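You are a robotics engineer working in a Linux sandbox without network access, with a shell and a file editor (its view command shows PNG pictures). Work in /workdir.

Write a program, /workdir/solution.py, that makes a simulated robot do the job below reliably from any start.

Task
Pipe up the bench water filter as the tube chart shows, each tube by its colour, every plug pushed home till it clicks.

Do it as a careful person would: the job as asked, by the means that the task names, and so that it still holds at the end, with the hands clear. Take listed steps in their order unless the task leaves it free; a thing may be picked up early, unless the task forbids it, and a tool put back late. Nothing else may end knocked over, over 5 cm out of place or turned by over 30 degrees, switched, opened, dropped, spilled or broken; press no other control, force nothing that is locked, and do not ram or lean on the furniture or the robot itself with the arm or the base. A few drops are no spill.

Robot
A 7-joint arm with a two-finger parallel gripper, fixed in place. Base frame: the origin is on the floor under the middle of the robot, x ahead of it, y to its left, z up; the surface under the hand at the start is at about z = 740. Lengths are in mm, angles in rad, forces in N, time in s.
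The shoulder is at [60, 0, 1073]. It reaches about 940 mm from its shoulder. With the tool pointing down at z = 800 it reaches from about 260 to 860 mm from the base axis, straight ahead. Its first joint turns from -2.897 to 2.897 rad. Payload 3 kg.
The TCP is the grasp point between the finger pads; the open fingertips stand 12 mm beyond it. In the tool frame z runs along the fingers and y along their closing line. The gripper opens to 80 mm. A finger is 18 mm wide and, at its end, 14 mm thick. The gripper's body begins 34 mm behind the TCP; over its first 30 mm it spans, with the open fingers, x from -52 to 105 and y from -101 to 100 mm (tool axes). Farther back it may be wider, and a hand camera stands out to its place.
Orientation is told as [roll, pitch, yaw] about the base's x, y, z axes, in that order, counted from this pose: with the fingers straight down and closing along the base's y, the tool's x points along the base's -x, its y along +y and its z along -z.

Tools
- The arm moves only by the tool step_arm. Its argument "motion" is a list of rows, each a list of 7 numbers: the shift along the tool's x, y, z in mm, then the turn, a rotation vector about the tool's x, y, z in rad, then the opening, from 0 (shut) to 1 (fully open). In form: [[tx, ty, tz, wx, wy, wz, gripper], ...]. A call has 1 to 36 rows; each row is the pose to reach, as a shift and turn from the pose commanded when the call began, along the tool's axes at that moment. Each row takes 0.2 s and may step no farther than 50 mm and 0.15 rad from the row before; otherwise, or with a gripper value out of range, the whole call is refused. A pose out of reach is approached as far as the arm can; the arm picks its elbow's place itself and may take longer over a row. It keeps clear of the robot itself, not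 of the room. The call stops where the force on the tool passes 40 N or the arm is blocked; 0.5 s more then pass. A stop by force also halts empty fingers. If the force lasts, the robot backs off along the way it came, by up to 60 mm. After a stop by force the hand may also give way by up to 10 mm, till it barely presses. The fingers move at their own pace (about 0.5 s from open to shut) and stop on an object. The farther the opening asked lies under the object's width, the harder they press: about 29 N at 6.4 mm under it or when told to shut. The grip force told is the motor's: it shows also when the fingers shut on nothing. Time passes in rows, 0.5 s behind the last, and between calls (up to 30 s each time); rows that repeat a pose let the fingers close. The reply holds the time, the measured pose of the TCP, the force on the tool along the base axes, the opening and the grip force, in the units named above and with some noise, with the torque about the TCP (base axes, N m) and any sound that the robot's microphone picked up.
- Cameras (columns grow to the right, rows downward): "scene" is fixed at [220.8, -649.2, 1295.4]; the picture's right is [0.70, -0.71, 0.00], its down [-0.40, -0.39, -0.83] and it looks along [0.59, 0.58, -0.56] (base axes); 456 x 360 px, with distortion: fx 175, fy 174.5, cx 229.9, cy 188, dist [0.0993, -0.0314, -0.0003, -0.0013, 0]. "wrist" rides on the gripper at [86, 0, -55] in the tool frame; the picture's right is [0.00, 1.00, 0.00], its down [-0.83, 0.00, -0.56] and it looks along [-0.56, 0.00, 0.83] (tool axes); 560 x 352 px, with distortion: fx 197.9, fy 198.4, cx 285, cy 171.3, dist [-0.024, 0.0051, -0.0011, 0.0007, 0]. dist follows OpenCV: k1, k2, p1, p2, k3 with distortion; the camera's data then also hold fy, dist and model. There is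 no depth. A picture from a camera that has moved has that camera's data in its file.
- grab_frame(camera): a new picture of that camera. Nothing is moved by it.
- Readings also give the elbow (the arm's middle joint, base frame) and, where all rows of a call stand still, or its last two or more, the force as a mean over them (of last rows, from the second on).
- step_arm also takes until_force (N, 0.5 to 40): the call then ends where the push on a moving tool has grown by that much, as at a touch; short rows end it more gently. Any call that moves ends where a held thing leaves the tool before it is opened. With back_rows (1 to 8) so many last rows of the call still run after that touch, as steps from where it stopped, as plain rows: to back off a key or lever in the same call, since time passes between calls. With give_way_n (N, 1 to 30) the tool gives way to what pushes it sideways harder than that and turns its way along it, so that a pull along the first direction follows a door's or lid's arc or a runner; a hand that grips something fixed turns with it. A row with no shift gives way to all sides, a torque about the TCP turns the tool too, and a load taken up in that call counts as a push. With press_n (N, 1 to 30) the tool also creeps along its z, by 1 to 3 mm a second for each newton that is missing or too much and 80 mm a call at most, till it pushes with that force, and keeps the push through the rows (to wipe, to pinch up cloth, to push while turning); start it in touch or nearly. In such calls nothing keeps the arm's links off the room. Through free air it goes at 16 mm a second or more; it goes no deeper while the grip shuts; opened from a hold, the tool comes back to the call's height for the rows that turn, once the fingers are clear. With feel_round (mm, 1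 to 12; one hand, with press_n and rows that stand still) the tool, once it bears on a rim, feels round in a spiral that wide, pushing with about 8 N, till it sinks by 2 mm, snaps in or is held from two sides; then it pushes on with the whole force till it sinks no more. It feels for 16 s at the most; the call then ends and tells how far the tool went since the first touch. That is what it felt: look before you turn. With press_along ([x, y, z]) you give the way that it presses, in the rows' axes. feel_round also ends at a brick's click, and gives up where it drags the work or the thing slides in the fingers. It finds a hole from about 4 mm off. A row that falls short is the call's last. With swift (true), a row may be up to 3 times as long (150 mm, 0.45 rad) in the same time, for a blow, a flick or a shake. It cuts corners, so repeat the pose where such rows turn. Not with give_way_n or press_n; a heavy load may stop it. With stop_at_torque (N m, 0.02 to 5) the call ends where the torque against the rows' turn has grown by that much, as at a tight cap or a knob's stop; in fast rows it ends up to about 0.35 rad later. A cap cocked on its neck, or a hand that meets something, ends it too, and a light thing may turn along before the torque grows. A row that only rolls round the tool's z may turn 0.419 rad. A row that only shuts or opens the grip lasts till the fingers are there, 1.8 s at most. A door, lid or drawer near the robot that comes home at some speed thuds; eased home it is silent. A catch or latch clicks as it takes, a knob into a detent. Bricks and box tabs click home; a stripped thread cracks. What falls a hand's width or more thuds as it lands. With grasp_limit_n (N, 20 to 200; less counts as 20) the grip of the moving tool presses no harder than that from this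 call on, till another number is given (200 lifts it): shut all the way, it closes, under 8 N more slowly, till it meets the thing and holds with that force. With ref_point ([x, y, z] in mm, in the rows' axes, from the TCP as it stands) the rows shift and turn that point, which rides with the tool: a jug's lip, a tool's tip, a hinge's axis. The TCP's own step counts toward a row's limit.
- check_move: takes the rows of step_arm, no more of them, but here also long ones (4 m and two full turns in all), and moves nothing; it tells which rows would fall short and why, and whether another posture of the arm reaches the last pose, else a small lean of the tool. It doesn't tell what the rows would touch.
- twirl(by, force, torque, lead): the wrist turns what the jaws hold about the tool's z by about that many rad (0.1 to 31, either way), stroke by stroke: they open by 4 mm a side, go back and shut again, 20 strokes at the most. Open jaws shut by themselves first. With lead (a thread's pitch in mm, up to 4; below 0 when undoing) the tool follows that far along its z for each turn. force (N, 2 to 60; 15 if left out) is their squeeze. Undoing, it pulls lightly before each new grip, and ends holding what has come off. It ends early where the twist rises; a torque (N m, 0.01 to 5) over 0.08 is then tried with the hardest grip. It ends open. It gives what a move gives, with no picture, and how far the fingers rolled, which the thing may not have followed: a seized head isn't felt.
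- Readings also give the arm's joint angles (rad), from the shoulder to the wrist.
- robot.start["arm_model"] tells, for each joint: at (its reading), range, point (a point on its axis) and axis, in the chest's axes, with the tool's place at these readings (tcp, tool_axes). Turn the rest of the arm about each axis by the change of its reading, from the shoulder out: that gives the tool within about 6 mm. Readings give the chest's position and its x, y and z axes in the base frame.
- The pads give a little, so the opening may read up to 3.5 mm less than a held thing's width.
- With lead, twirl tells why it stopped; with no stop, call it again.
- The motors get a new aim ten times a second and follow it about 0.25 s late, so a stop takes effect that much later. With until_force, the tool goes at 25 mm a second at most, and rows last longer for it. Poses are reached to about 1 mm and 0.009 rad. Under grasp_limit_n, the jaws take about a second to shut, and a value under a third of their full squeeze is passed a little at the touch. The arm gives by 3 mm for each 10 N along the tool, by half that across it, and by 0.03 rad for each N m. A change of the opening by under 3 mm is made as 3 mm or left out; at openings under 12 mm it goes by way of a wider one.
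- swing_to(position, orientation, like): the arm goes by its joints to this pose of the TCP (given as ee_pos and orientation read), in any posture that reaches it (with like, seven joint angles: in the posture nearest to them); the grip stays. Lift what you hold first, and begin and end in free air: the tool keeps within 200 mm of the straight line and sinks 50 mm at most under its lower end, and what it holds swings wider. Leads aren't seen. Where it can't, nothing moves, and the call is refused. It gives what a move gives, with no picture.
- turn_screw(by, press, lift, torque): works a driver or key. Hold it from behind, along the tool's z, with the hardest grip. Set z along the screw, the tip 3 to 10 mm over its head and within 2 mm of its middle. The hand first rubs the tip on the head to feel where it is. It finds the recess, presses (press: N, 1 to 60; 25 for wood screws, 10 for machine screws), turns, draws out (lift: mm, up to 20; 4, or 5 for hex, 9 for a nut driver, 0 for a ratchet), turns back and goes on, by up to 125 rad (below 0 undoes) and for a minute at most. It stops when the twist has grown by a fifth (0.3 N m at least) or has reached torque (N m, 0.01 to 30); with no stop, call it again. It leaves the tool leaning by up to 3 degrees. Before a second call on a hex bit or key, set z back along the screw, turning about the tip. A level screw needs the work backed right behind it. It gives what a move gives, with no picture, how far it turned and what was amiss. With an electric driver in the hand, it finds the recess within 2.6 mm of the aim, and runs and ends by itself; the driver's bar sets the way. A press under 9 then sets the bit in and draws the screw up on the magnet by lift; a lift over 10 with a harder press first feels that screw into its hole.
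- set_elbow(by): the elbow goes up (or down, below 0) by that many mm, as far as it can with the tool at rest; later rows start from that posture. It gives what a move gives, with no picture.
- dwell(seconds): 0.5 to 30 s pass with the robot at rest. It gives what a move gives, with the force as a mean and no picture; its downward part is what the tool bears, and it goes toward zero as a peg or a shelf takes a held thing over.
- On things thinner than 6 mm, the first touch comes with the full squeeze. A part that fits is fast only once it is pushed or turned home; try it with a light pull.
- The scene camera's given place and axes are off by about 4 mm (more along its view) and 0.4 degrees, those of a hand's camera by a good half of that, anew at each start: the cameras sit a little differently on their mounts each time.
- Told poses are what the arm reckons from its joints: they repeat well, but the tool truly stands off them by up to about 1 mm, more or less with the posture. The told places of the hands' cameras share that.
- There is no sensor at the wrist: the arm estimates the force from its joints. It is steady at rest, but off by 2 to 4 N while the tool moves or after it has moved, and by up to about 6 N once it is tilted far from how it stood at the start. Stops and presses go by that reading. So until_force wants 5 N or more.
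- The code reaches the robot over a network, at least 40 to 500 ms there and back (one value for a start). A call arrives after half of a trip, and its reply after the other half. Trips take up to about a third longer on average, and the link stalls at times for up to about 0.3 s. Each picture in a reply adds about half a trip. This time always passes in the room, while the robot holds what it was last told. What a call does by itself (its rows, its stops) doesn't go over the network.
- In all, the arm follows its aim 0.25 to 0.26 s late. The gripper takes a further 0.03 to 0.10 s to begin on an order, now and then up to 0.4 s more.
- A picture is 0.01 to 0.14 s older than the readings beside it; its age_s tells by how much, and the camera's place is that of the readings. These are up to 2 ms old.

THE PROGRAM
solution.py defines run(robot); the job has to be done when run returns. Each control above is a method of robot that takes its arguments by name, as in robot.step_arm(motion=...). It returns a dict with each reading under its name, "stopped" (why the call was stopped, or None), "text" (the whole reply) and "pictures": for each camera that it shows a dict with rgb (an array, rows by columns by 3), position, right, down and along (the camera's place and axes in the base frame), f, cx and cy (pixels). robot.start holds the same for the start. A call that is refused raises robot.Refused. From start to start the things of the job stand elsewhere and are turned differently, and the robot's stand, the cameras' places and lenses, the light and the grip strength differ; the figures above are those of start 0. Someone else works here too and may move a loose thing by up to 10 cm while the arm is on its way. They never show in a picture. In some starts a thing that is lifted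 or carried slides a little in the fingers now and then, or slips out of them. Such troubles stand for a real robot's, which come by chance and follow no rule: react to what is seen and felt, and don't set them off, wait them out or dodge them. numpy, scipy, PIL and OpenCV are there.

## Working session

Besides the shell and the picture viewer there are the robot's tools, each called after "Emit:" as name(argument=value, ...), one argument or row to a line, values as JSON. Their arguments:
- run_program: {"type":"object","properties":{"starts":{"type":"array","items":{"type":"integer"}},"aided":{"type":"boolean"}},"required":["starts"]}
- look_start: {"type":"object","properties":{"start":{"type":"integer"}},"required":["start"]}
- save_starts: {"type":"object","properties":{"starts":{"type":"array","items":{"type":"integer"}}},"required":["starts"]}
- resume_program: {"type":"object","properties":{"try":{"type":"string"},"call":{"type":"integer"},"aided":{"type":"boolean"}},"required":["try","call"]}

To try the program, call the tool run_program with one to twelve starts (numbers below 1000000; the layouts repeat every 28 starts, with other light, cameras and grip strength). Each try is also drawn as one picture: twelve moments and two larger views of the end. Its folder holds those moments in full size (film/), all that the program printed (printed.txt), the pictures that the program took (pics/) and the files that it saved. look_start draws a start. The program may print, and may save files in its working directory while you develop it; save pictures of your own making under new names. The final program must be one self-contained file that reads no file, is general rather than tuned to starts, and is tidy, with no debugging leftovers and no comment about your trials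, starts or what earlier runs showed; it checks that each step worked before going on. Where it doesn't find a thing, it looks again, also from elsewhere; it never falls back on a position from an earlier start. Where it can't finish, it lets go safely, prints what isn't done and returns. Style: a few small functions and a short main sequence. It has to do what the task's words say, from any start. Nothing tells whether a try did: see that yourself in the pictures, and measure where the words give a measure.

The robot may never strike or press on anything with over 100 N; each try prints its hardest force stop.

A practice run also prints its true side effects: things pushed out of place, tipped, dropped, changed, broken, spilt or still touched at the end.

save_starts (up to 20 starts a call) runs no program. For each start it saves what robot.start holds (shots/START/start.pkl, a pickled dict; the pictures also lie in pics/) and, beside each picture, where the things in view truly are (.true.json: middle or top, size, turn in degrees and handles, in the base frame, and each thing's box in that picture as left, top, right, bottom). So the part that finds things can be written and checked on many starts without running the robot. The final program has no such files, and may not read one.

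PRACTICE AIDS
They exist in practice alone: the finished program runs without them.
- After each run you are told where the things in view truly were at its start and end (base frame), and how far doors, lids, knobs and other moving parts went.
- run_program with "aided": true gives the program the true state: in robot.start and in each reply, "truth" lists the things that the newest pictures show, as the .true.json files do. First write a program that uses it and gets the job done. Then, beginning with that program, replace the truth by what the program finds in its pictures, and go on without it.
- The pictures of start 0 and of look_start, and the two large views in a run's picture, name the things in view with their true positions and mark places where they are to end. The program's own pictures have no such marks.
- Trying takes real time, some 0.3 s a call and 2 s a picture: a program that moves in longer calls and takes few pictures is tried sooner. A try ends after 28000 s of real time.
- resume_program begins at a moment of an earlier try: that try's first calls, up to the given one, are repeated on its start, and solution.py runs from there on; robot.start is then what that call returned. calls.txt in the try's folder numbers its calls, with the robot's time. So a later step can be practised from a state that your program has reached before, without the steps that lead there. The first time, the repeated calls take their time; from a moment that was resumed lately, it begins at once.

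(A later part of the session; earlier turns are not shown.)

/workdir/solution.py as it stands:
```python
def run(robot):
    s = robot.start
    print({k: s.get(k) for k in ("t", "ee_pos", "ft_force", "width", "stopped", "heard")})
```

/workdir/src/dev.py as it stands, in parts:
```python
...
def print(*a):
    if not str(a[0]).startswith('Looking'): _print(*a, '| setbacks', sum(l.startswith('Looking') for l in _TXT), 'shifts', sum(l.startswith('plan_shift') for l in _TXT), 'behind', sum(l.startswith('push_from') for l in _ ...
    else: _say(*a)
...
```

Emit:
resume_program(
  try="048_start5794",
  call=220,
)

```text
start 5794: the program ran to its end; ended at 515 s after 0 calls; force stops 0; side effects: filter blue tube a is still touched; picture: runs/050_start5794/film.png
truly, at the start (base frame, mm): red tube middle [249.0, 402.0, 744.0]; red tube plug middle [311.0, 492.0, 748.0], turned -65.0 degrees; red tube plug middle [357.0, 392.0, 748.0], turned -65.0 degrees; yellow tube middle [401.0, 291.0, 746.0]; yellow tube plug middle [434.0, 393.0, 748.0], turned -48.0 degrees; yellow tube plug middle [503.0, 323.0, 749.0], turned -42.0 degrees; green tube middle [463.0, 297.0, 744.0]; green tube plug middle [497.0, 402.0, 748.0], turned -48.0 degrees; green tube plug middle [570.0, 320.0, 748.0], turned -48.0 degrees; blue tube middle [562.0, 166.0, 744.0]; blue tube plug middle [624.0, 256.0, 748.0], turned -65.0 degrees; blue tube plug middle [671.0, 156.0, 748.0], turned -65.0 degrees
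truly, at the end (base frame, mm): red tube middle [367.0, 457.0, 772.0]; red tube plug middle [368.0, 581.0, 780.0], turned -45.0 degrees; red tube plug middle [490.0, 458.0, 780.0], turned -45.0 degrees; yellow tube middle [407.0, 415.0, 769.0]; yellow tube plug middle [413.0, 536.0, 780.0], turned -45.0 degrees; yellow tube plug middle [528.0, 420.0, 780.0], turned -46.0 degrees; green tube middle [446.0, 376.0, 767.0]; green tube plug middle [451.0, 498.0, 780.0], turned -44.0 degrees; green tube plug middle [568.0, 380.0, 780.0], turned -46.0 degrees; blue tube middle [548.0, 225.0, 755.0]; blue tube plug middle [606.0, 342.0, 780.0], turned -45.0 degrees; tube chart middle [671.0, 739.0, 903.0], turned -42.0 degrees
{'t': 514.4, 'ee_pos': [602.7, 337.9, 790.2], 'ft_force': [-19.5, -17.6, 2.6], 'width': 15.1, 'stopped': None, 'heard': 'snap'}
```

Emit:
resume_program(
  try="048_start5794",
  call=216,
)

```text
start 5794: the program ran to its end; ended at 495 s after 0 calls; force stops 1, the hardest at 40 N; side effects: filter blue tube a is still touched; picture: runs/051_start5794/film.png
truly, at the start (base frame, mm): red tube middle [249.0, 402.0, 744.0]; red tube plug middle [311.0, 492.0, 748.0], turned -65.0 degrees; red tube plug middle [357.0, 392.0, 748.0], turned -65.0 degrees; yellow tube middle [401.0, 291.0, 746.0]; yellow tube plug middle [434.0, 393.0, 748.0], turned -48.0 degrees; yellow tube plug middle [503.0, 323.0, 749.0], turned -42.0 degrees; green tube middle [463.0, 297.0, 744.0]; green tube plug middle [497.0, 402.0, 748.0], turned -48.0 degrees; green tube plug middle [570.0, 320.0, 748.0], turned -48.0 degrees; blue tube middle [562.0, 166.0, 744.0]; blue tube plug middle [624.0, 256.0, 748.0], turned -65.0 degrees;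 blue tube plug middle [671.0, 156.0, 748.0], turned -65.0 degrees
truly, at the end (base frame, mm): red tube middle [367.0, 457.0, 772.0]; red tube plug middle [368.0, 581.0, 780.0], turned -45.0 degrees; red tube plug middle [490.0, 458.0, 780.0], turned -45.0 degrees; yellow tube middle [407.0, 415.0, 769.0]; yellow tube plug middle [413.0, 536.0, 780.0], turned -45.0 degrees; yellow tube plug middle [528.0, 420.0, 780.0], turned -46.0 degrees; green tube middle [446.0, 376.0, 767.0]; green tube plug middle [451.0, 498.0, 780.0], turned -44.0 degrees; green tube plug middle [568.0, 380.0, 780.0], turned -46.0 degrees; blue tube middle [538.0, 217.0, 755.0]; blue tube plug middle [593.0, 333.0, 782.0], turned -45.0 degrees; tube chart middle [671.0, 739.0, 903.0], turned -42.0 degrees
{'t': 495.2, 'ee_pos': [586.6, 325.8, 792.4], 'ft_force': [-0.9, -0.8, 0.4], 'width': 15.1, 'stopped': "stopped in row 6: the force on the tool changed by as much as was asked; the commanded pose now lies on the row's line, as far along as the tool got", 'heard': None}
```

Emit:
resume_program(
  try="048_start5794",
  call=114,
)

```text
start 5794: the program ran to its end; ended at 258 s after 0 calls; force stops 0; side effects: none; picture: runs/052_start5794/film.png
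truly, at the start (base frame, mm): red tube middle [249.0, 402.0, 744.0]; red tube plug middle [311.0, 492.0, 748.0], turned -65.0 degrees; red tube plug middle [357.0, 392.0, 748.0], turned -65.0 degrees; yellow tube middle [401.0, 291.0, 746.0]; yellow tube plug middle [434.0, 393.0, 748.0], turned -48.0 degrees; yellow tube plug middle [503.0, 323.0, 749.0], turned -42.0 degrees; green tube middle [463.0, 297.0, 744.0]; green tube plug middle [497.0, 402.0, 748.0], turned -48.0 degrees; green tube plug middle [570.0, 320.0, 748.0], turned -48.0 degrees; blue tube middle [562.0, 166.0, 744.0]; blue tube plug middle [624.0, 256.0, 748.0], turned -65.0 degrees; blue tube plug middle [671.0, 156.0, 748.0], turned -65.0 degrees
truly, at the end (base frame, mm): red tube middle [97.0, 578.0, 744.0]; red tube plug middle [210.0, 591.0, 748.0], turned -54.0 degrees; yellow tube middle [219.0, 451.0, 744.0]; yellow tube plug middle [214.0, 571.0, 748.0], turned -30.0 degrees; yellow tube plug middle [343.0, 470.0, 748.0], turned -54.0 degrees; green tube middle [446.0, 376.0, 768.0]; green tube plug middle [451.0, 498.0, 780.0], turned -45.0 degrees; green tube plug middle [568.0, 380.0, 780.0], turned -45.0 degrees; blue tube middle [562.0, 166.0, 744.0]; blue tube plug middle [624.0, 256.0, 748.0], turned -65.0 degrees; blue tube plug middle [671.0, 156.0, 748.0], turned -65.0 degrees; tube chart middle [671.0, 739.0, 903.0], turned -42.0 degrees
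{'t': 257.9, 'ee_pos': [334.1, 465.5, 759.1], 'ft_force': [-0.5, -0.2, 0.9], 'width': 33.3, 'stopped': None, 'heard': None}
```

Emit:
resume_program(
  try="048_start5794",
  call=115,
)

```text
start 5794: the program ran to its end; ended at 260 s after 0 calls; force stops 0; side effects: none; picture: runs/053_start5794/film.png
truly, at the start (base frame, mm): red tube middle [249.0, 402.0, 744.0]; red tube plug middle [311.0, 492.0, 748.0], turned -65.0 degrees; red tube plug middle [357.0, 392.0, 748.0], turned -65.0 degrees; yellow tube middle [401.0, 291.0, 746.0]; yellow tube plug middle [434.0, 393.0, 748.0], turned -48.0 degrees; yellow tube plug middle [503.0, 323.0, 749.0], turned -42.0 degrees; green tube middle [463.0, 297.0, 744.0]; green tube plug middle [497.0, 402.0, 748.0], turned -48.0 degrees; green tube plug middle [570.0, 320.0, 748.0], turned -48.0 degrees; blue tube middle [562.0, 166.0, 744.0]; blue tube plug middle [624.0, 256.0, 748.0], turned -65.0 degrees; blue tube plug middle [671.0, 156.0, 748.0], turned -65.0 degrees
truly, at the end (base frame, mm): red tube middle [97.0, 578.0, 744.0]; red tube plug middle [210.0, 591.0, 748.0], turned -54.0 degrees; yellow tube middle [219.0, 451.0, 744.0]; yellow tube plug middle [214.0, 571.0, 748.0], turned -30.0 degrees; yellow tube plug middle [343.0, 470.0, 748.0], turned -54.0 degrees; green tube middle [446.0, 376.0, 768.0]; green tube plug middle [451.0, 498.0, 780.0], turned -45.0 degrees; green tube plug middle [568.0, 380.0, 780.0], turned -45.0 degrees; blue tube middle [562.0, 166.0, 744.0]; blue tube plug middle [624.0, 256.0, 748.0], turned -65.0 degrees; blue tube plug middle [671.0, 156.0, 748.0], turned -65.0 degrees; tube chart middle [671.0, 739.0, 903.0], turned -42.0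 degrees
{'t': 259.5, 'ee_pos': [334.0, 465.9, 755.1], 'ft_force': [-0.8, -0.3, 0.5], 'width': 33.3, 'stopped': None, 'heard': None}
```

Emit:
resume_program(
  try="048_start5794",
  call=116,
)

```text
start 5794: the program ran to its end; ended at 261 s after 0 calls; force stops 0; side effects: none; picture: runs/054_start5794/film.png
truly, at the start (base frame, mm): red tube middle [249.0, 402.0, 744.0]; red tube plug middle [311.0, 492.0, 748.0], turned -65.0 degrees; red tube plug middle [357.0, 392.0, 748.0], turned -65.0 degrees; yellow tube middle [401.0, 291.0, 746.0]; yellow tube plug middle [434.0, 393.0, 748.0], turned -48.0 degrees; yellow tube plug middle [503.0, 323.0, 749.0], turned -42.0 degrees; green tube middle [463.0, 297.0, 744.0]; green tube plug middle [497.0, 402.0, 748.0], turned -48.0 degrees; green tube plug middle [570.0, 320.0, 748.0], turned -48.0 degrees; blue tube middle [562.0, 166.0, 744.0]; blue tube plug middle [624.0, 256.0, 748.0], turned -65.0 degrees; blue tube plug middle [671.0, 156.0, 748.0], turned -65.0 degrees
truly, at the end (base frame, mm): red tube middle [97.0, 578.0, 744.0]; red tube plug middle [210.0, 591.0, 748.0], turned -54.0 degrees; yellow tube middle [219.0, 451.0, 744.0]; yellow tube plug middle [214.0, 571.0, 748.0], turned -30.0 degrees; yellow tube plug middle [343.0, 470.0, 748.0], turned -54.0 degrees; green tube middle [446.0, 376.0, 768.0]; green tube plug middle [451.0, 498.0, 780.0], turned -45.0 degrees; green tube plug middle [568.0, 380.0, 780.0], turned -45.0 degrees; blue tube middle [562.0, 166.0, 744.0]; blue tube plug middle [624.0, 256.0, 748.0], turned -65.0 degrees; blue tube plug middle [671.0, 156.0, 748.0], turned -65.0 degrees; tube chart middle [671.0, 739.0, 903.0], turned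 -42.0 degrees
{'t': 260.6, 'ee_pos': [334.0, 465.9, 756.4], 'ft_force': [0.0, -0.5, 0.8], 'width': 33.3, 'stopped': None, 'heard': None}
```

Emit:
resume_program(
  try="048_start5794",
  call=117,
)

```text
start 5794: the program ran to its end; ended at 262 s after 0 calls; force stops 1, the hardest at 40 N; side effects: filter yellow tube b is still touched; picture: runs/055_start5794/film.png
truly, at the start (base frame, mm): red tube middle [249.0, 402.0, 744.0]; red tube plug middle [311.0, 492.0, 748.0], turned -65.0 degrees; red tube plug middle [357.0, 392.0, 748.0], turned -65.0 degrees; yellow tube middle [401.0, 291.0, 746.0]; yellow tube plug middle [434.0, 393.0, 748.0], turned -48.0 degrees; yellow tube plug middle [503.0, 323.0, 749.0], turned -42.0 degrees; green tube middle [463.0, 297.0, 744.0]; green tube plug middle [497.0, 402.0, 748.0], turned -48.0 degrees; green tube plug middle [570.0, 320.0, 748.0], turned -48.0 degrees; blue tube middle [562.0, 166.0, 744.0]; blue tube plug middle [624.0, 256.0, 748.0], turned -65.0 degrees; blue tube plug middle [671.0, 156.0, 748.0], turned -65.0 degrees
truly, at the end (base frame, mm): red tube middle [97.0, 578.0, 744.0]; red tube plug middle [210.0, 591.0, 748.0], turned -54.0 degrees; yellow tube middle [218.0, 451.0, 744.0]; yellow tube plug middle [214.0, 571.0, 748.0], turned -30.0 degrees; yellow tube plug middle [341.0, 472.0, 748.0], turned -53.0 degrees; green tube middle [446.0, 376.0, 768.0]; green tube plug middle [451.0, 498.0, 780.0], turned -45.0 degrees; green tube plug middle [568.0, 380.0, 780.0], turned -45.0 degrees; blue tube middle [562.0, 166.0, 744.0]; blue tube plug middle [624.0, 256.0, 748.0], turned -65.0 degrees; blue tube plug middle [671.0, 156.0, 748.0], turned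 -65.0 degrees; tube chart middle [671.0, 739.0, 903.0], turned -42.0 degrees
{'t': 261.7, 'ee_pos': [334.0, 465.9, 756.2], 'ft_force': [-0.6, -0.3, 0.3], 'width': 16.5, 'stopped': 'stopped in row 1: the force on the tool passed its limit at 40 N (the readings are from after the stop); the commanded pose is now the measured one', 'heard': None}
```

```bash
cd /workdir && cp final_solution.bak solution.py && rm final_solution.bak && md5sum solution.py runs/046_start5012/solution.py runs/047_start5388/solution.py runs/048_start5823/solution.py && wc -l solution.py && python -c "import solution; print(solution.run)" && grep -h -c "All eight plugs have clicked home" runs/04[678]_start*/printed.txt | sort | uniq -c && grep -H "Looking again" runs/04[678]_start*/printed.txt
```

```text
ed62a763f7de5ed4aae8c507c1eae144  solution.py
ed62a763f7de5ed4aae8c507c1eae144  runs/046_start5012/solution.py
ed62a763f7de5ed4aae8c507c1eae144  runs/047_start5388/solution.py
ed62a763f7de5ed4aae8c507c1eae144  runs/048_start5823/solution.py
950 solution.py
<function run at 0x7f8eea29fd80>
     28 1
runs/046_start5301/printed.txt:Looking again: the plug has slid in the fingers
runs/047_start5417/printed.txt:Looking again: something lies under the fingers
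runs/047_start5446/printed.txt:Looking again: the plug slipped out or its tube is caught
runs/047_start5504/printed.txt:Looking again: the plug slipped out or its tube is caught
runs/047_start5504/printed.txt:Looking again: the plug slipped out or its tube is caught
runs/048_start5765/printed.txt:Looking again: something lies under the fingers
runs/048_start5765/printed.txt:Looking again: something lies under the fingers
```

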